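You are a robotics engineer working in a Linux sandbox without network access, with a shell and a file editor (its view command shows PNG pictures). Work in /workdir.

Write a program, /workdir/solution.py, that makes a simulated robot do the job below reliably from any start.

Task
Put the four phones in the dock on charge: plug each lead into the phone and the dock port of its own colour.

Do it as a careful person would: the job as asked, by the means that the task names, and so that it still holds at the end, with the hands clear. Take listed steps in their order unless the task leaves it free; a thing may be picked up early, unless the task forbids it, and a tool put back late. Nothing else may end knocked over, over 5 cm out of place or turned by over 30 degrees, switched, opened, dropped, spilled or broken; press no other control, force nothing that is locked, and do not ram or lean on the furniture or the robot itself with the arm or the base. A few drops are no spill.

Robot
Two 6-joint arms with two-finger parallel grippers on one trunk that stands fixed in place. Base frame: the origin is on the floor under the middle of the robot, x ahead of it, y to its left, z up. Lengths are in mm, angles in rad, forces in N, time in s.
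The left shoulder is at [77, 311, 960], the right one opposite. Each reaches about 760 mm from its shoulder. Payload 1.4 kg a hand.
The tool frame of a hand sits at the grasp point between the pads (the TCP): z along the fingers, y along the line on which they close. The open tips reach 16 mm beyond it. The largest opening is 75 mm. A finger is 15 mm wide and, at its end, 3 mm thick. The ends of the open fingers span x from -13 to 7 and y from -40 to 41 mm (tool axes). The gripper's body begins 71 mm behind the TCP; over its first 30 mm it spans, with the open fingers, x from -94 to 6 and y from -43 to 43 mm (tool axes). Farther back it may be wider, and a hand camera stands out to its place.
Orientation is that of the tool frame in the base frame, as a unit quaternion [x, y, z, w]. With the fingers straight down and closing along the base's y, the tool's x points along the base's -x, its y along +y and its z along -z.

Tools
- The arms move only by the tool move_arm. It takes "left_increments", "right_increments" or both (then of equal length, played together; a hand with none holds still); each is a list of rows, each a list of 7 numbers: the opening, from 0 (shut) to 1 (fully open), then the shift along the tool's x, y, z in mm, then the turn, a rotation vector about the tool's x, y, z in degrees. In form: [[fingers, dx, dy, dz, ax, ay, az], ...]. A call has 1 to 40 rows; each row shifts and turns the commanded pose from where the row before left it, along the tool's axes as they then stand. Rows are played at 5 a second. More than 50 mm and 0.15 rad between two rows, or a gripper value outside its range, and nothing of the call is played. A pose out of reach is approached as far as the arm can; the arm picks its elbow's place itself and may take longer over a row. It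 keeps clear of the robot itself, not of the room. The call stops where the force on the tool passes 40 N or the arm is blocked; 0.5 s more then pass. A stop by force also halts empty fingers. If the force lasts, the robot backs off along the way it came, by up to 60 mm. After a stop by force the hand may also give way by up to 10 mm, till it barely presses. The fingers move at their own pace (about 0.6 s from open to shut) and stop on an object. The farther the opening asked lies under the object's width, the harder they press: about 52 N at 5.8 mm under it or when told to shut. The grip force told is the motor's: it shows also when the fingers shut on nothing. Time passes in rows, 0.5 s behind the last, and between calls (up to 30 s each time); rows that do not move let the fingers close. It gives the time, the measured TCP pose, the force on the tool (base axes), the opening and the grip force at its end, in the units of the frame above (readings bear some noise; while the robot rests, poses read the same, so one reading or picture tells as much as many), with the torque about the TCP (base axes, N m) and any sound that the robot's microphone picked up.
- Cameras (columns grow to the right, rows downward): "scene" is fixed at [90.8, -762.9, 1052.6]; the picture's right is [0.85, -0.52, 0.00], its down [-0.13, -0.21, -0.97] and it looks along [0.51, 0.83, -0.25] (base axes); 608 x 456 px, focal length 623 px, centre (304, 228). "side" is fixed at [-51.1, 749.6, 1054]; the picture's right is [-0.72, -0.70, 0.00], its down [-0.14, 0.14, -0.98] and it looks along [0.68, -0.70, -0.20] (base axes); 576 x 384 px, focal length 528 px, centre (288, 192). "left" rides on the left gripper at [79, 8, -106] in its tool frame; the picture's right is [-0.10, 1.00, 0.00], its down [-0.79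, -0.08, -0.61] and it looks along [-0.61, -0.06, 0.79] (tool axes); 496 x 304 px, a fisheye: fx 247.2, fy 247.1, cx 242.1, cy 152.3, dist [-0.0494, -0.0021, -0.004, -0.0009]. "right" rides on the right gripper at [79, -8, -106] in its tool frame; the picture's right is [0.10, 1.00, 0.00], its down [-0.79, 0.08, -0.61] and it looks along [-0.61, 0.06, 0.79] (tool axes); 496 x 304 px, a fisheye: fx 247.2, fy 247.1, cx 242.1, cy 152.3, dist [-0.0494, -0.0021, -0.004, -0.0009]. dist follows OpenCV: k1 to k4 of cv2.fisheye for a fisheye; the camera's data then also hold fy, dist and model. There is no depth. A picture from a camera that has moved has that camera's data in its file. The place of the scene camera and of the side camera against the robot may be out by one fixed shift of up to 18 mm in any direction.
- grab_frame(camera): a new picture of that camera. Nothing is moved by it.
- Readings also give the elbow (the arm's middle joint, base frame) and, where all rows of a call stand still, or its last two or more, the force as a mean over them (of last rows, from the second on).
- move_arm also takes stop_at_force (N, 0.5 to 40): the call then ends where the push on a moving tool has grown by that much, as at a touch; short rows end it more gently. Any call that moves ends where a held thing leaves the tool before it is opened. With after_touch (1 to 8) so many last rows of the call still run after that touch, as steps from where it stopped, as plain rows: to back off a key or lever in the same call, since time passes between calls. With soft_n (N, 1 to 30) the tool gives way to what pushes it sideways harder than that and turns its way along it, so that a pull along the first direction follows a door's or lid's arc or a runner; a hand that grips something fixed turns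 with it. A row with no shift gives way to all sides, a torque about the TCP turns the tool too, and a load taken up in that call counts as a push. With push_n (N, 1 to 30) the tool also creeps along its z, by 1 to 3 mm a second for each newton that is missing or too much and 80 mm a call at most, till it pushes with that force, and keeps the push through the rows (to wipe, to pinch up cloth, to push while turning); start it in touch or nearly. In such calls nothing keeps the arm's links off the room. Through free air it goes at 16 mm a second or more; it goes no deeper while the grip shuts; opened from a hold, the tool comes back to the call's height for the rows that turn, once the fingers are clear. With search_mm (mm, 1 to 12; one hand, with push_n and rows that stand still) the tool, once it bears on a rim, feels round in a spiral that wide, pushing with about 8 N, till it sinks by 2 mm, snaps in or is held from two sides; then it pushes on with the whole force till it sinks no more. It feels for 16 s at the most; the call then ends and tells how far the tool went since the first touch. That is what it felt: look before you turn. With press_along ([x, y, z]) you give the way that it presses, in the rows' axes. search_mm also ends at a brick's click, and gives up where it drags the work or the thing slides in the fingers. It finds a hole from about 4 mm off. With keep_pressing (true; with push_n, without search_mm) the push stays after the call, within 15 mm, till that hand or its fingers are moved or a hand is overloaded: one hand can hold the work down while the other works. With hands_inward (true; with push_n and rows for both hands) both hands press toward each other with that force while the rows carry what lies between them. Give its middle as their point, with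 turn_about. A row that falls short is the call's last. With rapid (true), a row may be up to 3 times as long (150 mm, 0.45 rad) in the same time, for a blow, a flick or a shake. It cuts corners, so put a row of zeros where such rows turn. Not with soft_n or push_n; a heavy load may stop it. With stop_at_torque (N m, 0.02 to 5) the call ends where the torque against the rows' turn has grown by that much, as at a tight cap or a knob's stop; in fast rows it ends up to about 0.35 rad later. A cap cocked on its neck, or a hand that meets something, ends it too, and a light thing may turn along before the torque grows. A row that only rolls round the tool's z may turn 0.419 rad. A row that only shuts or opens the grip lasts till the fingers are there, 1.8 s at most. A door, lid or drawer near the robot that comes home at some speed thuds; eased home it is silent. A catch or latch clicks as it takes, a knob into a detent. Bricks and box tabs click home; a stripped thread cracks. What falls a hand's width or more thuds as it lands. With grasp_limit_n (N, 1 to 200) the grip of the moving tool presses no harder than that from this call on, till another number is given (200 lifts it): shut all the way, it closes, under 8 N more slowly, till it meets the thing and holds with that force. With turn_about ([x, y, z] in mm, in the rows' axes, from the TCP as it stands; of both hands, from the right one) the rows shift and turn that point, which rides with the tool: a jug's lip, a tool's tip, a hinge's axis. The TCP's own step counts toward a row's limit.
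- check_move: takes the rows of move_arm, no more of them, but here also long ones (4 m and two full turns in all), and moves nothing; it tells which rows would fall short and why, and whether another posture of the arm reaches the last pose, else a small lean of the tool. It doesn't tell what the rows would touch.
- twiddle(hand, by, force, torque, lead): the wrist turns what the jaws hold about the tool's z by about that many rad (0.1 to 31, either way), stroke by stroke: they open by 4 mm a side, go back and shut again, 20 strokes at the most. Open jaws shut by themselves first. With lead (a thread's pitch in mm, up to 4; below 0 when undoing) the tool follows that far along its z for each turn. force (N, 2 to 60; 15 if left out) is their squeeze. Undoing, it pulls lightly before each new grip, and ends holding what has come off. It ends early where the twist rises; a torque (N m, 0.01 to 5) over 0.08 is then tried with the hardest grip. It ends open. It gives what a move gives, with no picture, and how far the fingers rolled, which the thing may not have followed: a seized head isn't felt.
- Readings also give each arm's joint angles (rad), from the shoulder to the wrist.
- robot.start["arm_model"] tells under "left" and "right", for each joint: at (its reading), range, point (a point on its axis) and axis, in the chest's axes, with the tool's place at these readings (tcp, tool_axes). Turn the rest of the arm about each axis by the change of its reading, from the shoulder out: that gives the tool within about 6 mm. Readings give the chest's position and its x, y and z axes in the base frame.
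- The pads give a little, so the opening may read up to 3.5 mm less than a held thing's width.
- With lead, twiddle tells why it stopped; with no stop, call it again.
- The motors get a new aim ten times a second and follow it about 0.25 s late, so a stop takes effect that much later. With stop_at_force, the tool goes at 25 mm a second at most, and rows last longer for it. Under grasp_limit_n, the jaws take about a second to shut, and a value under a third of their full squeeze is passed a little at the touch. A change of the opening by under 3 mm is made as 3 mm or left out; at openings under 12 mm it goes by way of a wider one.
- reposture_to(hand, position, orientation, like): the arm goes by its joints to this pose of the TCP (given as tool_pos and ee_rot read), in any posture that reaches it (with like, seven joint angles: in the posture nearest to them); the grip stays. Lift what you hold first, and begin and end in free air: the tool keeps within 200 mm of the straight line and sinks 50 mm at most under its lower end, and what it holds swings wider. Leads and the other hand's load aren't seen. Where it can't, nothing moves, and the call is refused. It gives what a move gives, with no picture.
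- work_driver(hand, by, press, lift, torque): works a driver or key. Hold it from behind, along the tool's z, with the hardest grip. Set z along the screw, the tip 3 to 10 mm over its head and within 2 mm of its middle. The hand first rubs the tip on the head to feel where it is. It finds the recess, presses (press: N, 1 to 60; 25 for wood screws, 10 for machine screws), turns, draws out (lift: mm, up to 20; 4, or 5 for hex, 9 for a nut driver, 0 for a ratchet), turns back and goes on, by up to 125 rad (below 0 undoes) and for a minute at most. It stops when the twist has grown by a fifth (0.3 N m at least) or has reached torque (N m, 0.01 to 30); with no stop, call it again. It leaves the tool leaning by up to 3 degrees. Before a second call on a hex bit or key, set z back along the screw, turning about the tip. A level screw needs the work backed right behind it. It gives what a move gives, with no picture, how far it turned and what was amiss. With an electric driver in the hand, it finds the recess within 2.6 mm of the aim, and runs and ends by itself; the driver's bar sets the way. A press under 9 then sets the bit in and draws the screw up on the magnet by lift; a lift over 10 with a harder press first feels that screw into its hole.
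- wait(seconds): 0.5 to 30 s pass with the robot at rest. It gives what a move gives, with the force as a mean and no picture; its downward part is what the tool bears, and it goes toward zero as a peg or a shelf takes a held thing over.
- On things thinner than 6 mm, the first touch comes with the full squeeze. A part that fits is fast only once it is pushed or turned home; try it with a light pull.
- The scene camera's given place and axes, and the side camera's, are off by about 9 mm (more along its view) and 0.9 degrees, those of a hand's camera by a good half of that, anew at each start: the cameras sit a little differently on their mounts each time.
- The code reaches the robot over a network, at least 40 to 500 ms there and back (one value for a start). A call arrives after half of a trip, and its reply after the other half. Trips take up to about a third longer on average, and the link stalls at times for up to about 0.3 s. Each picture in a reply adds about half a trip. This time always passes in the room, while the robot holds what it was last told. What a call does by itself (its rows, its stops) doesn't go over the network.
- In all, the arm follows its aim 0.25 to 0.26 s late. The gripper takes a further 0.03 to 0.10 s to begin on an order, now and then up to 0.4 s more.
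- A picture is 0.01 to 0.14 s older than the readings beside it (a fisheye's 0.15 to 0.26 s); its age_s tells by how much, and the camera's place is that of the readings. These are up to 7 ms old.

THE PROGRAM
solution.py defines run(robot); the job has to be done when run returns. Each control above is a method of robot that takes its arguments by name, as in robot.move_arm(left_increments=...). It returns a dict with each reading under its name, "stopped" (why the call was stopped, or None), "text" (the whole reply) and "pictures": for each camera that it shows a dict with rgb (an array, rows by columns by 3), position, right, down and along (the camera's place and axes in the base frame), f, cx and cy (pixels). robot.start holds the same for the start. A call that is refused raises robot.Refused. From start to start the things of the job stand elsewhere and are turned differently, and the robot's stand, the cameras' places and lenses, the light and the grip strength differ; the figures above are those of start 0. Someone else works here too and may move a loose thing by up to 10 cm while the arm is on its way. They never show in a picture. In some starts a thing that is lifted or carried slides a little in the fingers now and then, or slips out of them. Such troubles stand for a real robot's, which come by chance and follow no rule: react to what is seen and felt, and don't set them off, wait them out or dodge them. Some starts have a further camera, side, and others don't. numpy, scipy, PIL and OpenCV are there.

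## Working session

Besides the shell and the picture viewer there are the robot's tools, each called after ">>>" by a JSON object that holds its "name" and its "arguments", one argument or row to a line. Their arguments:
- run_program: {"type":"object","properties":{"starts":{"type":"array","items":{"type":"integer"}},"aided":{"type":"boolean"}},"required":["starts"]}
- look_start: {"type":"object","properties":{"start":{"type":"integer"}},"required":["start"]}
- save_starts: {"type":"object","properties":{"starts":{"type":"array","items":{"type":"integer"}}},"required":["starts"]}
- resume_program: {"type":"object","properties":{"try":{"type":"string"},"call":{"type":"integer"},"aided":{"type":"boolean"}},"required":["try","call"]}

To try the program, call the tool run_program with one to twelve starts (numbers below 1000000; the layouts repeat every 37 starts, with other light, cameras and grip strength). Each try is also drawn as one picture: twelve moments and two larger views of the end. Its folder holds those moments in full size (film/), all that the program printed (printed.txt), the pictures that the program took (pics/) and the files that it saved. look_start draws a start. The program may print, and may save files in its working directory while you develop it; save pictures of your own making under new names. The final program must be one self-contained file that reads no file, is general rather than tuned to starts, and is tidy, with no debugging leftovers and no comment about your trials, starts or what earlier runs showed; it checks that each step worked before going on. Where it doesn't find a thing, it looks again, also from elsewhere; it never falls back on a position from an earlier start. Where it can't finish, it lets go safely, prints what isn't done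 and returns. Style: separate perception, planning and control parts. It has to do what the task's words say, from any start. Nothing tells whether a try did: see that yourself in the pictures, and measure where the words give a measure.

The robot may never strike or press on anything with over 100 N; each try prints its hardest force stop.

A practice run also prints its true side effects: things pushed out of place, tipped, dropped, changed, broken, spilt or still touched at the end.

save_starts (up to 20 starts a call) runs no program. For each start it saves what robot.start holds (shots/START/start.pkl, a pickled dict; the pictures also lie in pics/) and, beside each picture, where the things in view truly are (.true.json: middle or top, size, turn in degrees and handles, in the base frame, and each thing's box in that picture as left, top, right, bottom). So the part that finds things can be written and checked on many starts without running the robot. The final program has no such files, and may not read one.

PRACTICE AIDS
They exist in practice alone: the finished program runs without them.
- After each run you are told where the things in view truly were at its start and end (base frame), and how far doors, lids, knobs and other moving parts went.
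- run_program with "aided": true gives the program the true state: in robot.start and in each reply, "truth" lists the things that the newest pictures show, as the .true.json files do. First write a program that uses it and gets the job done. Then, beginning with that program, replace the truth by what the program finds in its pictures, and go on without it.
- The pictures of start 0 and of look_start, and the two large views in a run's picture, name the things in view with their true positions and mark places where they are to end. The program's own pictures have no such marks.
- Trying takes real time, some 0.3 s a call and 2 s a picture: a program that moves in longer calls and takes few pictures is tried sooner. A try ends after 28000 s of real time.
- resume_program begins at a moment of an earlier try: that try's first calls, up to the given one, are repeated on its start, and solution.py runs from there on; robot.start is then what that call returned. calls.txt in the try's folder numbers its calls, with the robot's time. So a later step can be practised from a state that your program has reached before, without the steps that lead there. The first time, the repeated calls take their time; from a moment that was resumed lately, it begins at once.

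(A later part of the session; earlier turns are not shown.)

```bash
cd /workdir; cat src/c_model.py src/d_planning.py
```

```text
# ======================================================================================
# Models of an arm and of the dock
# ======================================================================================

class Chain:
    """An arm's kinematics as its motors read them: joint angles to hand pose in the base frame."""

    JOINTS = [0, 1, 3, 4, 5, 6]
    STIFFNESS = np.array([280.0, 300.0, 300.0, 15.0, 11.0, 10.0]) * 1000  # N mm / rad

    def __init__(self, start, side):
        model = start["arm_model"][side]
        chest = np.array(start["chest position"])
        self.rest = np.array(model["at"])[self.JOINTS]
        self.limits = np.array(model["range"])[self.JOINTS]
        self.points = np.array(model["point"])[self.JOINTS] + chest
        self.axes = unit(np.array(model["axis"])[self.JOINTS])
        self.hand = frame(rotation_of(model["tool_axes"]), model["tcp"] + chest) @ frame(origin=TIP_CORNER)

    def forward(self, angles):
        """The hand pose and its Jacobian."""
        pose, points, axes = np.eye(4), [], []
        for point, axis, angle in zip(self.points, self.axes, angles - self.rest):
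            points.append(carry(pose, point))
            axes.append(pose[:3, :3] @ axis)
            turn = cv2.Rodrigues(axis * angle)[0]
            pose = pose @ frame(turn, point - turn @ point)
        pose = pose @ self.hand
        return pose, np.c_[np.cross(axes, pose[:3, 3] - points), axes].T

    def inverse(self, target, angles, offsets=0.0):
        """The joint angles for a hand pose, found from angles near them, and by how much they miss it."""
        lever = np.repeat([1.0, 200.0], 3)
        for _ in range(30):
            pose, jacobian = self.forward(angles + offsets)
            turn = cv2.Rodrigues(target[:3, :3] @ pose[:3, :3].T)[0].ravel()
            miss = np.r_[target[:3, 3] - pose[:3, 3], turn] * lever
            if np.linalg.norm(miss) < 0.003:
                break
            jacobian *= lever[:, None]
            step = np.linalg.solve(jacobian.T @ jacobian + 4 * np.eye(6), jacobian.T @ miss)
            angles = np.clip(angles + step * min(1.0, 0.4 / np.abs(step).max()), *self.limits.T)
        return angles, np.linalg.norm(miss)


class Calibration:
    """Where the hand truly is against the dock, given the joint readings: a Kalman filter.

    Its state is the dock's place and yaw in the base frame, the offsets of the joints, the
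    offset of the hand, and a passing offset of the hand that fades as the arm moves on.
    """

    DOCK, JOINTS, HAND, PASSING = slice(0, 4), slice(4, 10), slice(10, 16), slice(16, 22)
    PASSING_SPREAD = np.repeat([1.5, 0.6], 3)

    def __init__(self, chain, dock):
        self.chain = chain
        self.state = np.r_[dock[:3, 3], heading(dock), np.zeros(18)]
        spread = np.r_[30, 30, 10, 8, 1.5, 1.5, 1.5, 4, 4, 4, 3, 3, 3, 1, 1, 1, self.PASSING_SPREAD]
        self.covariance = np.diag(spread ** 2.0)

    @property
    def dock(self):
        return level(*self.state[self.DOCK])

    def hand(self, angles, state=None):
        state = self.state if state is None else state
        arm = self.chain.forward(angles + np.radians(state[self.JOINTS]))[0]
        return invert(level(*state[self.DOCK])) @ arm @ twist(state[self.HAND] + state[self.PASSING])

    def angles(self, hand, near):
        """The readings at which the hand has this pose, and by how much they miss it."""
        target = self.dock @ hand @ invert(twist(self.state[self.HAND] + self.state[self.PASSING]))
        return self.chain.inverse(target, near, np.radians(self.state[self.JOINTS]))

    def slopes(self, angles):
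        back = invert(self.hand(angles))
        return np.stack([untwist(back @ self.hand(angles, self.state + 0.01 * step)) / 0.01
                         for step in np.eye(len(self.state))], axis=1)

    def doubt(self, angles):
        """The covariance of the hand's pose, in its own axes."""
        slopes = self.slopes(angles)
        return slopes @ self.covariance @ slopes.T

    def travel(self, distance):
        fading = np.ones(len(self.state))
        fading[self.PASSING] = np.exp(-distance / 200)
        self.state *= fading
        self.covariance *= np.outer(fading, fading)
        self.covariance[self.PASSING, self.PASSING] += np.diag((1 - fading[self.PASSING] ** 2) * self.PASSING_SPREAD ** 2)

    def loosen(self, play):
        """Allow for the hand to have given way by about this much, unseen by the motors."""
        self.covariance[self.PASSING, self.PASSING] += np.diag(np.repeat([play, play / 3], 3) ** 2)

    def loosen_dock(self, play):
        """Allow for the dock to have slid by about this much."""
        self.covariance[self.DOCK, self.DOCK] += np.diag([play, play, 0, play / 3]) ** 2

    def absorb(self, angles, hand, information):
        """Take in a measured pose of the hand, with the information in it (in the hand's axes)."""
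        before = self.state.copy()
        for _ in range(2):
            slopes = self.slopes(angles)
            surprise = untwist(invert(self.hand(angles)) @ hand) + slopes @ (self.state - before)
            shared = self.covariance @ slopes.T
            gain = shared @ np.linalg.solve(np.eye(6) + information @ slopes @ shared, information)
            self.state = before + gain @ surprise
        self.covariance -= gain @ shared.T
        self.covariance = (self.covariance + self.covariance.T) / 2


class Dock:
    """What both arms know of the dock: its slots' colours, the ports that may hold a plug, and
    those whose plug has been pressed home."""

    def __init__(self):
        self.paints = None
        self.occupied, self.latched = set(), set()
        self.snaps = 0

    def hear(self, reply):
        """A plug snaps when it goes home and pops when it is pulled out."""
        words = re.findall("[a-z]+", reply["text"])
        self.snaps += "snap" in words
        if "pop" in words:
            self.latched.clear()

    def plug_boxes(self, cord=10):
        """The room that the plugged plugs take, with so much of their cords."""
        boxes = []
        for slot, shape in self.occupied:
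            port, half = port_pose(slot, shape)[:3, 3], np.array([0, shape.width, shape.height]) / 2
            boxes.append((port - half - (shape.length + cord) * X_AXIS, port + half))
        return boxes

    def boxes(self):
        return DOCK_BOXES + self.plug_boxes()


# ======================================================================================
# Planning
# ======================================================================================

TRAVEL_HEIGHT = 105.0
HOVER_HEIGHT = 28.0
SHOVE_HEIGHT, SLIDE_HEIGHT = 3.0, 12.0
DRAG_HEIGHTS = (22.0, 42.0, 72.0)
CORD_WIDTH, CORD_OPENING = 4.0, 16.0
# The fingers must lean back far enough to clear the dock's front when the plug is home.
GRIP_TILTS = {WIDE: (30, 26, 23), SLIM: (30, 24, 18, 12)}
# Other leans fit into tighter places, but serve only to shift the plug.
SHIFT_TILTS, SHIFT_ROLLS = (18, 30, 6, -8), (0, 9, -9, 17, -17)
# Plugs are not laid farther out than this, to keep them from the bench's edge.
FRONT_LIMIT = -58.0

# A way to take hold of a lying plug, or of its cord: the hand's pose on the bench and its opening.
# Where the plug is only to be shifted, way holds the hand poses that do it.
Grip = namedtuple("Grip", "plug hand opening way on_cord", defaults=(None, False))


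def route(start, end):
    """Hand poses that lead up, across and down from one pose to another."""
    if np.linalg.norm(start[:2, 3] - end[:2, 3]) < 30:
        return [end]
    return [at_height(pose, TRAVEL_HEIGHT) for pose in (start, end) if pose[2, 3] < TRAVEL_HEIGHT - 5] + [end]


@functools.lru_cache(maxsize=None)
def hand_hull(opening):
    """Points on the outside of the fingers and of the camera, in the hand frame."""
    points = [(72, 0, -122) + 26 * unit(np.array(way, float)) for way in itertools.product((-1, 0, 1), repeat=3)]
    for depth in np.arange(0, 75, 3.0):
        far, thick = (np.interp(depth, -FINGER_SECTIONS[:, 0], FINGER_SECTIONS[:, k]) for k in (1, 2))
        points += [(share * far, side * (opening / 2 + out * thick), -depth) for side in (1, -1)
                   for share, out in ((0, 0), (0, 0.5), (0, 1), (0.25, 1), (0.5, 1), (0.75, 0.5), (1, 0), (0.5, 0))]
    return np.array(points)


def plug_hull(shape, pose):
    """Points on the outside of a plug."""
    body = itertools.product((-shape.length, 0), (shape.width / 2, -shape.width / 2), (shape.height / 2, -shape.height / 2))
    tip = itertools.product((shape.tip,), (shape.width / 3, -shape.width / 3), (2, -2))
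    return carry(pose, [*body, *tip])


def loaded_hull(shape, held, opening):
    """Points on the outside of the hand and of the plug in it."""
    return np.vstack([hand_hull(opening), plug_hull(shape, held)])


def sweep(hands, points):
    """Where points of the hand get to on a way through these poses."""
    moves = [(start, untwist(invert(start) @ end)) for start, end in zip(hands, hands[1:])]
    return np.vstack([carry(start @ twist(share * move), points) for start, move in moves for share in np.linspace(0, 1, 20)])


def clearance(points, boxes):
    """The least distance of points from boxes and from the room under them."""
    gaps = [np.maximum(0, np.maximum(np.r_[low[:2], -np.inf] - points, points - high)) for low, high in boxes]
    return min((np.linalg.norm(gap, axis=-1).min() for gap in gaps), default=np.inf)


def is_crowded(bench, paint, site, width, opening):
    """Whether other cord lies where the fingers come down and close on a thing of this width."""
    zone = np.array([[x, side * y, 0] for x in range(-3, 13, 2) for y in np.arange(width / 2, opening / 2 + 4) for side in (1, -1)])
    shown = bench.at(carry(site, zone))
    shown[np.abs(zone[:, 1]) < width / 2 + 5, paint] = 0
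    return (shown * (shown > 0.2)).sum(axis=1).mean() > 0.03


def grip_site(pose, shape):
    """Where the fingertips' corner takes a plug: low, just ahead of its rear."""
    return flat(pose @ level(4 - shape.length, 0, 0), pose[2, 3] - shape.height / 2)


def holding(shape, tilt):
    """The pose of a plug in a hand that took it as planned."""
    return invert(hand_at(grip_site(np.eye(4), shape), tilt))


def before_port(port, shape, gap):
    """The pose of a plug whose tip is this far from its port."""
    return shifted(port, (-shape.tip - gap, 0, 0))


def port_approach(shape, port, tilt, gap):
    """The pose of a hand that holds a plug as planned, this far before its port."""
    return before_port(port, shape, gap) @ invert(holding(shape, tilt))


def plan_room(arms):
    """How far the dock has to go back for the hands to fit between it and the robot; arms are given by slot."""
    fitting = {}
    for distance in (0, 10, 20, 30):
        hands = [(arm, port_approach(WIDE, port_pose(slot, WIDE), GRIP_TILTS[WIDE][0], gap - distance))
                 for slot, arm in enumerate(arms) for gap in (5, 16)]
        fitting[distance] = sum(arm.can_reach(*route(arm.hand, hand)) for arm, hand in hands)
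        if fitting[distance] == len(hands):
            break
    return max(fitting, key=fitting.get)


def plan_grip(arm, plug, port, fussy):
    """A grip on a lying plug that serves to plug it into its port, or None."""
    site = flat(grip_site(plug.pose, plug.shape))
    openings = [opening for opening in (plug.shape.width + 14, plug.shape.width + 9)
                if not (fussy and is_crowded(plug.bench, plug.paint, site, plug.shape.width, opening))]
    for gap, tilt in itertools.product((10, 4), GRIP_TILTS[plug.shape]):
        hand = hand_at(site, tilt)
        fitting = [opening for opening in openings if clearance(carry(hand, hand_hull(opening)), arm.dock.boxes()) > 2.5]
        if fitting and arm.can_reach(*route(arm.hand, hand), *route(hand, port_approach(plug.shape, port, tilt, gap))):
            return Grip(plug, hand, fitting[0])
    return None


def follow_plug(arm, grip, plug):
    """The same grip on its plug as that is seen now; None if the plug is far from where the grip was planned."""
    if plug is None or apart(plug.pose, grip.plug.pose) > 10 or abs(heading(invert(plug.pose) @ grip.plug.pose)) > 15:
        return None
    hand = flat(plug.pose) @ invert(flat(grip.plug.pose)) @ grip.hand
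    if clearance(carry(hand, hand_hull(grip.opening)), arm.dock.boxes()) < 1 or not arm.can_reach(hand):
        return None
    return grip._replace(plug=plug, hand=hand)


def tight_hands(arm, plug, sites, width, opening, fussy):
    """A few hand poses on the bench, at these sites, that keep clear of the dock; the roomy and plain ones first."""
    hull, options = hand_hull(opening), []
    for index, site in enumerate(sites):
        if fussy and is_crowded(plug.bench, plug.paint, site, width, opening):
            continue
        for tilt, roll in itertools.product(SHIFT_TILTS, SHIFT_ROLLS):
            hand = hand_at(site, tilt, roll)
            hand = shifted(hand, -carry(hand, hull)[:, 2].min() * Z_AXIS)
            room = clearance(carry(hand, hull), arm.dock.boxes())
            if room > 2.5:
                options.append((index / len(sites) + abs(roll) / 9 - min(room, 6.5) / 2, hand))
    hands = (hand for _, hand in sorted(options, key=lambda option: option[0]) if arm.spans(shifted(hand, 10 * X_AXIS)))
    return itertools.islice((hand for hand in itertools.islice(hands, 25) if arm.can_reach(*route(arm.hand, hand))), 3)


def retaking(shape, spot):
    return spot @ invert(holding(shape, GRIP_TILTS[shape][1]))


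def is_easy(arm, shape, spot):
    """Whether a plug that lies here can be taken for plugging in with room and reach to spare."""
    hand = retaking(shape, spot)
    return spot[0, 3] > FRONT_LIMIT and clearance(carry(hand, hand_hull(shape.width + 9)), arm.dock.boxes()) > 8 \
        and arm.spans(shifted(hand, 25 * X_AXIS))


def way_to_spot(arm, shape, hand, end, spot, hull, heights):
    """Hand poses that lead low to an end pose; None unless the plug is then easy to take again at its spot."""
    if not is_easy(arm, shape, spot):
        return None
    boxes = arm.dock.boxes()
    margin = min(2, clearance(carry(hand, hull), boxes) - 0.5)
    for height, turns in itertools.product(heights, ([], [shifted(hand, min(0, end[0, 3] - hand[0, 3]) * X_AXIS)])):
        way = [at_height(pose, end[2, 3] + height) for pose in (hand, *turns, end)] + [end]
        if clearance(sweep([hand] + way, hull), boxes) > margin:
            return way if arm.can_reach(*way, shifted(retaking(shape, spot), -8 * X_AXIS)) else None
    return None


def free_steps(plug, others, fussy):
    """Shifts along the bench, the shortest first, that keep a plug off its lead's other end and, if fussy, off other leads."""
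    zone = carry(plug.pose, [[x, y, 0] for x in range(-30, 10, 3) for y in range(-18, 19, 3)])
    strands = np.array([carry(other.pose, -x * X_AXIS) for other in others for x in range(-10, 130, 5)]).reshape(-1, 1, 3)
    steps = [np.array([x, y, 0.0]) for x in range(-195, 31, 15) for y in range(-90, 91, 15) if np.hypot(x, y) > 20]
    for step in sorted(steps, key=np.linalg.norm):
        if np.all(np.linalg.norm(strands - zone - step, axis=-1) > 4) \
                and not (fussy and np.delete(plug.bench.at(zone + step), plug.paint, axis=1).sum(axis=1).mean() > 0.02):
            yield step


def plan_shift(arm, plug, others, fussy):
    """A grip on a plug's body, from either end, and a way to a spot where it is easier to take; or None.

    A plug that lies too near the dock is shoved away from it so low that the fingers push its neighbours aside.
    """
    shape, opening = plug.shape, plug.shape.width + 9
    lying = flat(plug.pose, shape.height / 2)
    sites = [flat(lying @ level(x, 0, 0, turn)) for x, turn in ((4 - shape.length, 0), (-12, 0), (-4, 180), (12 - shape.length, 180))]
    shoves = [] if is_easy(arm, shape, lying) else np.outer(np.arange(10, 36, 5), np.sign(lying[1, 3]) * Y_AXIS)
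    steps = [(step, SHOVE_HEIGHT) for step in shoves] + [(step, SLIDE_HEIGHT) for step in free_steps(plug, others, fussy)]
    for hand in tight_hands(arm, plug, sites, shape.width, opening, fussy):
        held = invert(hand) @ lying
        for limit, (step, height) in itertools.product((55, 25), steps):
            spot = level(*lying[:3, 3] + step, np.clip(heading(lying), -limit, limit))
            way = way_to_spot(arm, shape, hand, spot @ invert(held), spot, loaded_hull(shape, held, opening), [height])
            if way:
                return Grip(plug, hand, opening, way)
    return None


def plan_pull(arm, plug, others, fussy):
    """A pinch on a plug's cord and a way that draws the plug to where it is easier to take; or None."""
    lying = flat(plug.pose, plug.shape.height / 2)
    sites = plug.bench.follow_cord(plug.paint, plug.pose, plug.shape)[2::2]
    steps = [step for step in free_steps(plug, others, fussy) if unit(step) @ lying[:3, 0] < -0.65]
    for hand in tight_hands(arm, plug, sites, CORD_WIDTH, CORD_OPENING, fussy):
        for step in (step for step in steps if unit(step) @ flat(hand)[:3, 0] < -0.65):
            end = shifted(hand, step + 20 * unit(step))
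            way = way_to_spot(arm, plug.shape, hand, end, shifted(lying, step), hand_hull(CORD_OPENING), [SLIDE_HEIGHT])
            if way:
                return Grip(plug, hand, CORD_OPENING, way, on_cord=True)
    return None


def plan_rest(arm, shape, held, port):
    """Hand poses that lay the held plug down where it is easy to take again: aside of its port, so that
    its cord lies slack, or else close by."""
    hand, hull = arm.hand, loaded_hull(shape, held, shape.width + 10)
    steps = sorted(itertools.product((0, -15, -30), arm.sign * np.arange(-45, 241, 15)), key=np.linalg.norm)
    spots = [shifted(at_height(hand @ held, shape.height / 2), (x, y, 0)) for x, y in steps]
    if hand[0, 3] < 20 and abs(hand[1, 3]) < DOCK_HALF_WIDTH + 60:
        spots[:0] = [level(x, port[1, 3] + arm.sign * y, shape.height / 2, arm.sign * np.sign(y) * yaw)
                     for y in (90, 120, 150, -90) for x in (-50, -38) for yaw in (55, 70)]
    ways = (way_to_spot(arm, shape, hand, at_height(spot @ invert(held), 0), spot, hull,
                        (max(hand[2, 3], SLIDE_HEIGHT), DRAG_HEIGHTS[-1])) for spot in spots)
    return next(filter(None, ways), [at_height(hand, SLIDE_HEIGHT), at_height(hand, 0)])


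def port_views(sign, port_y):
    """Hand poses from which the camera looks steeply down on a plugged plug."""
    return [hand_pose((x, port_y + sign * y, z), 0, tilt) for x, y, z, tilt in ((-10, 0, 115, -15), (-10, 30, 115, -5), (-20, -20, 130, -15))]


def survey_poses(sign, port_y, tethered):
    """Hand poses from which to look for a lead, the likeliest first."""
    front = [(-20, port_y + sign * 30, 140, -15), (-20, sign * 240, 140, -15), (-70, port_y - sign * 40, 170, -15)]
    side = [(35, sign * 280, 150, 0), (110, sign * 235, 150, 10), (110, sign * 340, 150, 10), (0, sign * 400, 170, -10),
            (190, sign * 190, 150, 20), (190, sign * 300, 170, 20), (110, sign * 440, 170, 10)]
    return [hand_pose((x, y, z), 0, tilt) for x, y, z, tilt in (front + side if tethered else side[:3] + front[:2] + side[3:])]


def drag_way(pose, goal, sign, height, yaw, swing):
    """Poses of a plug, low over the bench, from where it lay around the dock's corner to a goal.

    Swinging wide of the corner keeps the lead's other plug clear of it.
    """
    way = [at_height(pose, height)]
    lane = sign * (DOCK_HALF_WIDTH + 65)
    x, y = pose[:2, 3]
    if x > -5:
        way += [level(min(x, max(x - 30, DOCK_DEPTH + 40)), sign * max(sign * y, sign * lane), height, yaw),
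                level(goal[0, 3] - swing, lane, height, yaw / 2), level(goal[0, 3] - swing, goal[1, 3], height)]
    return way + [at_height(goal, height), goal]


def plan_carry(arm, shape, held, port):
    """Hand poses that bring the held plug near its port, to where the plain front of the dock is
    behind it as the camera sees it."""
    hull, plug = loaded_hull(shape, held, shape.width), arm.hand @ held
    asides = [(0, side * 41, 0) for side in (arm.sign, -arm.sign)] if shape is WIDE else [(0, 0, -18)]
    yaws, swings = (np.clip(heading(plug), -30, 30), 0), (30, 15, 0) if plug[0, 3] > -5 else (0,)
    for aside, height, gap, yaw, swing in itertools.product(asides + [(0, 0, 55)], DRAG_HEIGHTS, (14, 9, 5), yaws, swings):
        stop = shifted(before_port(port, shape, gap), aside)
        way = [pose @ invert(held) for pose in drag_way(plug, stop, arm.sign, height, yaw, swing)]
        onward = way + [before_port(port, shape, 5) @ invert(held)]
        if clearance(sweep(onward, hull), arm.dock.boxes()) > 2 and clearance(sweep(way, hull), arm.dock.plug_boxes(cord=45)) > 7 \
                and arm.can_reach(*onward):
            return way
    raise Trouble("there is no way to the port")


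def can_plug_in(arm, shape, held, port):
    """Whether the hand can bring a plug home as it holds it."""
    way = [before_port(port, shape, 5) @ invert(held), port @ invert(held)]
    return clearance(carry(way[1], hand_hull(shape.width)), DOCK_BOXES) > 0 and arm.can_reach(*way)


def hold_poses(arm, port_y):
    """Hand poses that press a rail of the dock down without being in the other hand's way."""
    poses = []
    for y in sorted((y for y in RAILS_Y if arm.sign * (y - port_y) > 120), key=lambda y: abs(abs(y - port_y) - 170)):
        towards = np.array([70, y]) - arm.shoulder[:2]
        yaw = np.degrees(np.arctan2(towards[1], towards[0]))
        poses += [hand_pose((x, y, RAIL_TOP), turn, tilt) for x, turn, tilt in ((70, 0, 10), (70, yaw, 22), (50, yaw, 35))]
    return poses
```

```bash
cd /workdir; cat src/e_control.py
```

```text
# ======================================================================================
# Control
# ======================================================================================

HOLD_FORCE = 23.0
# Force and pitch of the pushes on a plug, one after another; the last ones rock a plug that jams.
STRAIGHT_PUSHES = ((6, 0), (10, 0), (13, 0), (15, 0), (17, 0), (19, 0), (21, 0))
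ROCKING_PUSHES = ((20, 4), (20, -4), (22, 8), (22, -8), (23, 0))
# A tip that has not gone on into its port at this force stands on the rim.
ENTRY_FORCE = 17
AIM_OFFSETS = ((0, -0.3), (0, -1.5), (0, 1.2), (1.5, -0.3), (-1.5, -0.3))
# A hand that touches the bench lies about this much higher than the camera makes it.
TOUCH_HEIGHT = 1.0


class Arm:
    """One arm with its gripper and camera, moved by true hand poses in the dock frame."""

    def __init__(self, robot, side, dock):
        self.robot, self.side, self.dock = robot, side, dock
        self.sign = 1 if side == "left" else -1
        self.chain = Chain(robot.start, side)
        self.calibration = Calibration(self.chain, level(0, 0, BENCH_HEIGHT))
        self.partner = self.sighting = self.load = self.braced = None
        self.opening = FULL_OPENING
        self.note(robot.start)
        self.command = self.read
        self.mount = self.given_mount = invert(self.read) @ Picture(robot.start["pictures"][side]).read_pose

    def note(self, reply):
        tool = frame(Rotation.from_quat(reply[self.side + "_ee_rot"]).as_matrix(), reply[self.side + "_tool_pos"])
        self.read = tool @ frame(origin=TIP_CORNER)
        self.angles = self.chain.inverse(self.read, np.array(reply[self.side + "_joint angles"])[Chain.JOINTS])[0]
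        self.width = reply[self.side + "_gripper_width"]
        self.force = np.array(reply[self.side + "_force"])

    @property
    def hand(self):
        return self.calibration.hand(self.angles)

    @property
    def shoulder(self):
        return carry(invert(self.calibration.dock), self.chain.points[0])

    @property
    def camera(self):
        return self.hand @ self.mount

    def reading_for(self, hand):
        return self.chain.forward(self.calibration.angles(hand, self.angles)[0])[0]

    def rows_through(self, readings, speed=None):
        """Rows that ease from pose to pose; without a speed, one long row for each."""
        rows, to_tool, angles = [], frame(origin=-TIP_CORNER), self.chain.inverse(self.command, self.angles)[0]
        for start, end in zip([self.command] + readings, readings):
            move = untwist(invert(start @ to_tool) @ end @ to_tool)
            before, angles = angles, self.chain.inverse(end, angles)[0]
            length = max(np.linalg.norm(move[:3]), 6 * np.linalg.norm(move[3:]), 300 * np.abs(angles - before).max())
            count = 1 + int(8 * length / speed) if speed else 1
            shift = move[:3]
            for share in np.diff(-np.cos(np.linspace(0, np.pi, count + 1)) / 2):
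                rows.append([self.opening / FULL_OPENING, *(share * shift).tolist(), *(share * move[3:]).tolist()])
                shift = shift @ twist([0, 0, 0, *share * move[3:]])[:3, :3]
        return rows

    def play(self, readings, speed=60, rest=2):
        """Send the arm through poses as its motors read them, then let it come to rest."""
        rows = self.rows_through(readings, speed) + [[self.opening / FULL_OPENING] + [0.0] * 6] * rest
        for first in range(0, len(rows), 40):
            before = self.read
            reply = self.robot.move_arm(**{self.side + "_increments": rows[first:first + 40]})
            self.note(reply)
            self.dock.hear(reply)
            moved = untwist(invert(before) @ self.read)
            self.calibration.travel(np.linalg.norm(moved[:3]) + 3 * np.linalg.norm(moved[3:]))
            if reply["stopped"]:
                self.partner.note(reply)
                self.partner.command = self.partner.read
            if reply["stopped"] or "out of reach" in reply["text"]:
                self.command = self.read
                raise Trouble(f"the {self.side} arm was held up")
        if readings:
            self.command = readings[-1]

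    def move(self, *hands, speed=100):
        """Go through poses in free air; part of the lag that is left is allowed for from then on."""
        self.play([self.reading_for(hand) for hand in hands], speed, rest=4)
        self.command = shifted(self.command, (self.read[:3, 3] - self.command[:3, 3]) / 2)

    def rise(self):
        """Lift a low hand straight up, leaning it otherwise on the way if the arm needs that."""
        if self.hand[2, 3] < TRAVEL_HEIGHT - 10:
            tops = [at_height(self.hand, TRAVEL_HEIGHT) @ twist([0, 0, 0, 0, turn, 0]) for turn in (0, 10, -10, 20, -20)]
            self.move(next((top for top in tops if self.can_reach(top)), tops[0]), speed=230)

    def fly(self, hand, opening):
        """Go up, across and down to a pose; the fingers open wide only well above the things."""
        if opening > self.opening + 10:
            self.rise()
        self.opening = opening
        self.move(*route(self.hand, hand), speed=230)

    def spans(self, hand):
        """Whether the joints get to a pose with the elbow still bent and none at its end."""
        angles, miss = self.calibration.angles(hand, self.angles)
        return miss < 0.5 and angles[2] > 0.3 and np.abs(angles[:, None] - self.chain.limits).min() > 0.06

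    def can_reach(self, *hands):
        """Whether the arm gets through these poses without meeting the robot itself."""
        if not all(self.spans(hand) for hand in hands):
            return False
        rows = self.rows_through([self.reading_for(hand) for hand in hands])
        return "fall short" not in self.robot.check_move(**{self.side + "_increments": rows})["text"]

    def fly_near(self, hand):
        """Go with open fingers to a high pose, or as near to it as the arm gets with ease."""
        self.rise()
        easy = (self.shoulder + (330, -self.sign * 40, 0) - hand[:3, 3]) * (1, 1, 0)
        for share, lean in sorted(itertools.product(np.arange(0, 1, 0.08), range(0, 31, 3)), key=lambda way: way[0] + way[1] / 40):
            nearer = shifted(hand, share * easy) @ twist([0, 0, 0, 0, -lean, 0])
            if self.spans(shifted(nearer, (20, 0, 0))) and self.can_reach(*route(self.hand, nearer)):
                return self.fly(nearer, FULL_OPENING)
        raise Trouble(f"the {self.side} arm has no way to go")

    def brace(self):
        """Before bearing on something, note the command and by how much the joints trail it."""
        self.braced = self.command, self.chain.inverse(self.command, self.angles)[0] - self.angles

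    def press(self, hand, force, point=(0, 0, 0)):
        """Bear with a force at a point of the hand, which is to have this pose under it.

        The joints are springs: each is aimed on by its unloaded lag and by its share of the load.
        """
        force = self.calibration.dock[:3, :3] @ force
        load = self.chain.forward(self.angles)[1].T @ np.r_[force, np.cross(self.read[:3, :3] @ point, force)]
        aim = self.calibration.angles(hand, self.angles)[0] + self.braced[1] + load / Chain.STIFFNESS
        self.play([self.chain.forward(aim)[0]])

    def ease_off(self, shift):
        """If the arm bears on something, take it back to where it was braced, and on by a shift."""
        if self.braced:
            command, self.braced = self.braced[0], None
            self.calibration.loosen_dock(1.5)
            self.play([shifted(command, self.calibration.dock[:3, :3] @ shift)], speed=50)

    def set_opening(self, opening):
        self.opening, self.load = opening, None
        self.play([], rest=3)

    def settle(self, hand, point=(0, 0, 0), tolerance=(1.0, 1.0, 1.0), tries=5):
        """Work off the joints' lag until a point of the hand is where this pose puts it, or meets something."""
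        free = self.force
        for _ in range(tries):
            miss = carry(hand, point) - carry(self.hand, point)
            there = np.all(np.abs(miss) < tolerance) and np.linalg.norm(untwist(invert(hand) @ self.hand)[3:]) < 1.2
            if there or np.linalg.norm(self.force - free) > 14:
                return
            self.play([self.reading_for(hand) @ invert(self.read) @ self.command], rest=1)

    def photograph(self):
        picture = Picture(self.robot.grab_frame(camera=self.side)["pictures"][self.side])
        picture.hide_fingers(invert(self.mount), self.width)
        if self.load is not None:
            picture.hide(carry(invert(self.mount), self.load))
        return picture

    def look(self, play=0.5):
        """Take a picture; if it shows the dock, learn from it where the hand is."""
        self.calibration.loosen(play)
        picture, hand = self.photograph(), self.hand
        self.sighting = fit_dock(picture, hand, self.mount, self.calibration.doubt(self.angles),
                                 self.dock.paints, self.dock.plug_boxes())
        if self.sighting:
            self.calibration.absorb(self.angles, hand @ twist(self.sighting.values), self.sighting.information)
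        return picture


def locate_dock(arm):
    """Find the dock and where the camera sits on the hand, and calibrate the arm on both."""
    pictures = []
    for x, y, z, yaw, tilt in ((330, 90, 200, 0, 15), (330, -20, 220, 0, 20), (380, 120, 200, -10, 25), (300, 200, 240, -15, 10)):
        arm.calibration = Calibration(arm.chain, level(0, 0, BENCH_HEIGHT))
        arm.fly_near(hand_pose((x, arm.sign * y, z), arm.sign * yaw, tilt))
        found = search_dock(arm.photograph(), arm.read @ arm.mount)
        if found is None:
            continue
        arm.calibration = Calibration(arm.chain, found[0])
        mount = None
        while mount is None and len(pictures) < 6:
            arm.fly_near(hand_pose((20 - 15 * len(pictures), arm.sign * (300 + 20 * len(pictures)), 130), 0, 0))
            pictures.append(arm.photograph())
            mount = find_camera_mount(pictures, arm.given_mount)
        if mount is None:
            break
        arm.mount, arm.dock.paints = mount, found[1]
        sightings = 0
        for x, y, z, yaw, tilt in ((-30, 100, 150, 0, 5), (-20, 30, 130, 0, 15), (-10, 60, 105, 20, 25), (-15, 190, 105, -25, 10)):
            arm.fly_near(hand_pose((x, arm.sign * y, z), arm.sign * yaw, tilt))
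            arm.look()
            sightings += arm.sighting is not None
        if sightings >= 3 and arm.sighting:
            return
        pictures = pictures[-1:]
    raise Trouble(f"the {arm.side} camera did not find the dock")


def park(arm):
    """Take the load off the hand, lift it straight up and take it aside."""
    arm.ease_off(2 * X_AXIS)
    aside = hand_pose((20, arm.sign * 300, 150), 0, 5)
    if apart(arm.hand, aside) > 20:
        arm.fly_near(aside)


def push_dock_back(arm, distance):
    """Slide the dock away from the robot by the middle of its front, pushing no harder than it takes."""
    touching = hand_pose((-12, 0, 25), 0, 30)
    before = shifted(touching, -8 * X_AXIS)
    if not arm.can_reach(*route(arm.hand, before)):
        raise Trouble("there is no room to push the dock back")
    arm.fly(at_height(before, 75), 0)
    sight_dock(arm)
    arm.move(before, speed=60)
    arm.brace()
    force, aim, pushed = 6 * X_AXIS, 3.0, 0.0
    while pushed < distance and force[0] < 30:
        arm.press(shifted(touching, aim * X_AXIS), force)
        pushed = max(0.0, arm.hand[0, 3] - touching[0, 3] - 3)
        step = np.clip(pushed + 3 - aim, 0, 3)
        aim += step
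        # A hand that bears down on the dock would make it stick and then lurch.
        force = np.clip(force + (2.0 * (step < 1.5), 0, 0.6 * (arm.force[2] + 2)), 0, (30, 0, 16))
    arm.ease_off((pushed - 4) * X_AXIS)
    park(arm)


def touch_bench(arm, hand):
    """Lower the fingertips from a little above this pose till they stand lightly on the bench."""
    above = shifted(hand, 6 * Z_AXIS)
    arm.move(above, speed=60)
    arm.settle(above)
    lag, free = invert(arm.read) @ arm.command, arm.force[2]
    for height in np.arange(2.0, -15, -2.0):
        before = arm.hand[2, 3]
        arm.play([arm.reading_for(shifted(hand, height * Z_AXIS)) @ lag], rest=1)
        behind, sunk, push = arm.hand[2, 3] - height, before - arm.hand[2, 3], arm.force[2] - free
        if (behind > 2.6 and sunk < 1.2) or (behind > 1 and push > 10):
            if push > 8:
                arm.play([arm.reading_for(at_height(hand, arm.hand[2, 3] - 0.5)) @ lag], rest=1)
            return
    raise Trouble("the fingers did not meet the bench")


def pick_up(arm, grip):
    """Take a lying plug from just above it. Returns its pose in the hand."""
    shape, paint, pose = grip.plug.shape, grip.plug.paint, grip.plug.pose
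    stance = invert(flat(pose)) @ grip.hand
    hand = flat(pose) @ level(-2.5, 0, 0) @ stance
    for tries_left in (2, 1, 0):
        touch_bench(arm, hand)
        picture = arm.look()
        pose = at_height(pose, arm.hand[2, 3] - hand[2, 3] - TOUCH_HEIGHT + shape.height / 2)
        refined = refine_plug(picture, arm.camera, shape, paint, pose)
        if refined is not None:
            pose = refined
        elif paint_shown(picture, arm.camera, shape, paint, pose) < 0.5:
            raise Trouble("the plug is not between the fingers")
        hand = flat(pose) @ stance
        miss = (arm.hand[:3, 3] - hand[:3, 3]) @ flat(pose)[:3, :3]
        if (abs(miss[0]) < 2 and abs(miss[1]) < 3) or not tries_left:
            break
        arm.move(shifted(arm.hand, 6 * Z_AXIS), speed=60)
    # The closing pads turn the plug in line with them and draw it to their middle.
    bench = flat(arm.hand, arm.hand[2, 3] - hand[2, 3] - TOUCH_HEIGHT) @ invert(flat(stance))
    held = invert(arm.hand) @ bench @ level(-miss[0], 0, shape.height / 2)
    close_on(arm, shape, held, play=6.0 if grip.way else 1.8)
    return held


def close_on(arm, shape, held, play=1.8):
    """Shut the fingers on a plug; open them again unless they feel its width."""
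    opening = arm.opening
    arm.set_opening(0)
    width = arm.width
    if abs(width - (shape.width - 1.2)) > play:
        arm.set_opening(opening)
        raise Trouble(f"the grip closed to {width:.1f} mm on the {shape.name} plug")
    arm.load = plug_hull(shape, held)


def pinch_cord(arm, grip):
    """Take the cord of a lying plug from just above it."""
    site = flat(grip.hand)
    found = BenchMap(arm.look(), arm.camera, arm.dock.boxes(), site[:3, 3], 50).cord_near(grip.plug.paint, site)
    if found is None:
        raise Trouble("the cord is not where it was")
    hand = found @ invert(site) @ grip.hand
    if clearance(carry(hand, hand_hull(grip.opening)), arm.dock.boxes()) < 1:
        raise Trouble("the cord lies too near the dock")
    touch_bench(arm, hand)
    arm.set_opening(0)


def put_down(arm, way):
    """Set down what the fingers hold at the end of a way, and lift them clear of it."""
    try:
        arm.move(*way[:-1])
        touch_bench(arm, way[-1])
    finally:
        arm.set_opening(arm.width + 10)
        arm.move(shifted(arm.hand, HOVER_HEIGHT * Z_AXIS))


def check_hold(arm, shape):
    if arm.width < shape.width - 4:
        raise Trouble("the plug slipped out of the fingers")


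def sight_dock(arm):
    """A picture that shows the dock where it is expected."""
    for play in (0.5, 2.0):
        picture = arm.look(play)
        if arm.sighting:
            return picture
    raise Trouble("the dock is not where it was")


def examine_plug(arm, shape, paint, held, port):
    """The pose that a plug has in the hand now, after it was taken as held."""
    check_hold(arm, shape)
    now = find_held_plug(arm.look(), arm.mount, shape, paint, held)
    if now is None:
        raise Trouble("the plug does not show between the fingers")
    if np.linalg.norm(untwist(invert(held) @ now)[3:]) > 15 or not can_plug_in(arm, shape, now, port):
        raise Trouble("the plug has tipped in the fingers")
    arm.load = plug_hull(shape, now)
    return now


def hold_dock(arm, port_y):
    """Press the dock down with shut fingers, so that it stays put while a plug is pushed in."""
    hand = next((pose for pose in hold_poses(arm, port_y) if arm.can_reach(*route(arm.hand, pose))), None)
    if hand is None:
        raise Trouble("the other hand cannot reach the dock to hold it")
    above = shifted(hand, 16 * Z_AXIS)
    arm.fly(above, 0)
    arm.look()
    arm.settle(above, tolerance=(3, 1, 3))
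    arm.brace()
    for share in (0, 0.5, 1):
        arm.press(at_height(hand, min(RAIL_TOP, arm.hand[2, 3])), -share * HOLD_FORCE * Z_AXIS)
    if arm.force[2] < HOLD_FORCE / 3:
        raise Trouble("the holding hand does not bear on the dock")


def line_up(arm, shape, held, aim):
    """Bring the tip of the held plug onto the axis of a port, then just before it."""
    gap = max(5.0, -carry(arm.hand @ held, shape.tip * X_AXIS)[0])
    arm.move(*(before_port(aim, shape, distance) @ invert(held) for distance in (gap, 5.0)), speed=60)
    sight_dock(arm)
    goal = before_port(aim, shape, 2.0) @ invert(held)
    for _ in range(6):
        arm.settle(goal, carry(held, shape.tip * X_AXIS), (1.0, 0.4, 0.4), tries=3)
        check_hold(arm, shape)
        sight_dock(arm)
        miss = untwist(invert(aim) @ arm.hand @ held @ level(shape.tip + 2.0, 0, 0))
        if np.all(np.abs(miss) < (1.5, 0.6, 0.7, 1.5, 1.5, 1.5)):
            break


def push_in(arm, shape, held, aim, pushes):
    """Creep along a port till the plug's tip meets something, push with growing force till it
    snaps home, then take the force off. Returns whether the tip went into the port."""
    tip, snaps = carry(held, shape.tip * X_AXIS), arm.dock.snaps

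    def depth():
        return carry(invert(aim) @ arm.hand, tip)[0]

    def hand_for(goal, pitch=0):
        return aim @ twist([0, 0, 0, 0, pitch, 0]) @ level(goal - shape.tip, 0, 0) @ invert(held)

    for goal in depth() + np.arange(1.5, 7, 1.5):
        arm.brace()
        depths = [depth()]
        arm.settle(hand_for(goal), tip, (0.6, 0.4, 0.4), tries=2)
        if depth() < goal - 1 or depth() > 3:
            break
    calibration, entered, trim = copy.deepcopy(arm.calibration), depth() > 4, np.zeros(3)
    with contextlib.suppress(Trouble):
        for force, pitch in pushes:
            arm.press(hand_for(max(depths[-1], 0) + 1.5, pitch), force * X_AXIS + trim, tip)
            if arm.dock.snaps > snaps:
                break
            arm.look(1.5)
            if arm.sighting:
                depths.append(depth())
                entered |= depths[-1] > min(max(depths[1], 0) + 1.2, 4.5)
                if force >= ENTRY_FORCE and not entered:
                    break
            # Make up for what the felt push lacks; a hand that bears upwards would tip the plug and jam it.
            lacking = force * X_AXIS + arm.force @ arm.calibration.dock[:3, :3]
            trim = np.clip(trim + 0.6 * (lacking - np.clip(lacking, -1.5, 1.5)), (0, 0, -10), (9, 0, 0))
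    if arm.dock.snaps > snaps:
        entered, depths[1:] = True, [shape.tip]
    arm.calibration = calibration
    # The joints' friction leaves the fingers a little high when the load comes off.
    arm.ease_off((depths[-1] - depths[0] if entered else -2, 0, -1))
    return entered


def insert(arm, shape, paint, held, port):
    """Plug the held plug in, trying again a little aside where it meets the rim."""
    plain_view = arm.hand
    for y, z in AIM_OFFSETS:
        aim = shifted(port, (0, y, z))
        now = examine_plug(arm, shape, paint, held, port)
        line_up(arm, shape, now, aim)
        if push_in(arm, shape, now, aim, STRAIGHT_PUSHES + ROCKING_PUSHES):
            return
        arm.move(before_port(aim, shape, 5) @ invert(now), plain_view, speed=60)
        arm.settle(plain_view, tolerance=(3, 5, 3), tries=2)
    raise Trouble("the plug would not go in")


def grasp_in_port(arm, shape, pose):
    """Take hold of a plug that stands part way in its port. Returns its pose in the hand."""
    held = holding(shape, GRIP_TILTS[shape][-1])
    hand = pose @ invert(held)
    for height in (60, 14):
        arm.fly(shifted(hand, height * Z_AXIS), shape.width + 8)
        arm.look()
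    sight_dock(arm)
    arm.move(hand, speed=60)
    arm.settle(hand)
    close_on(arm, shape, held)
    return held
```

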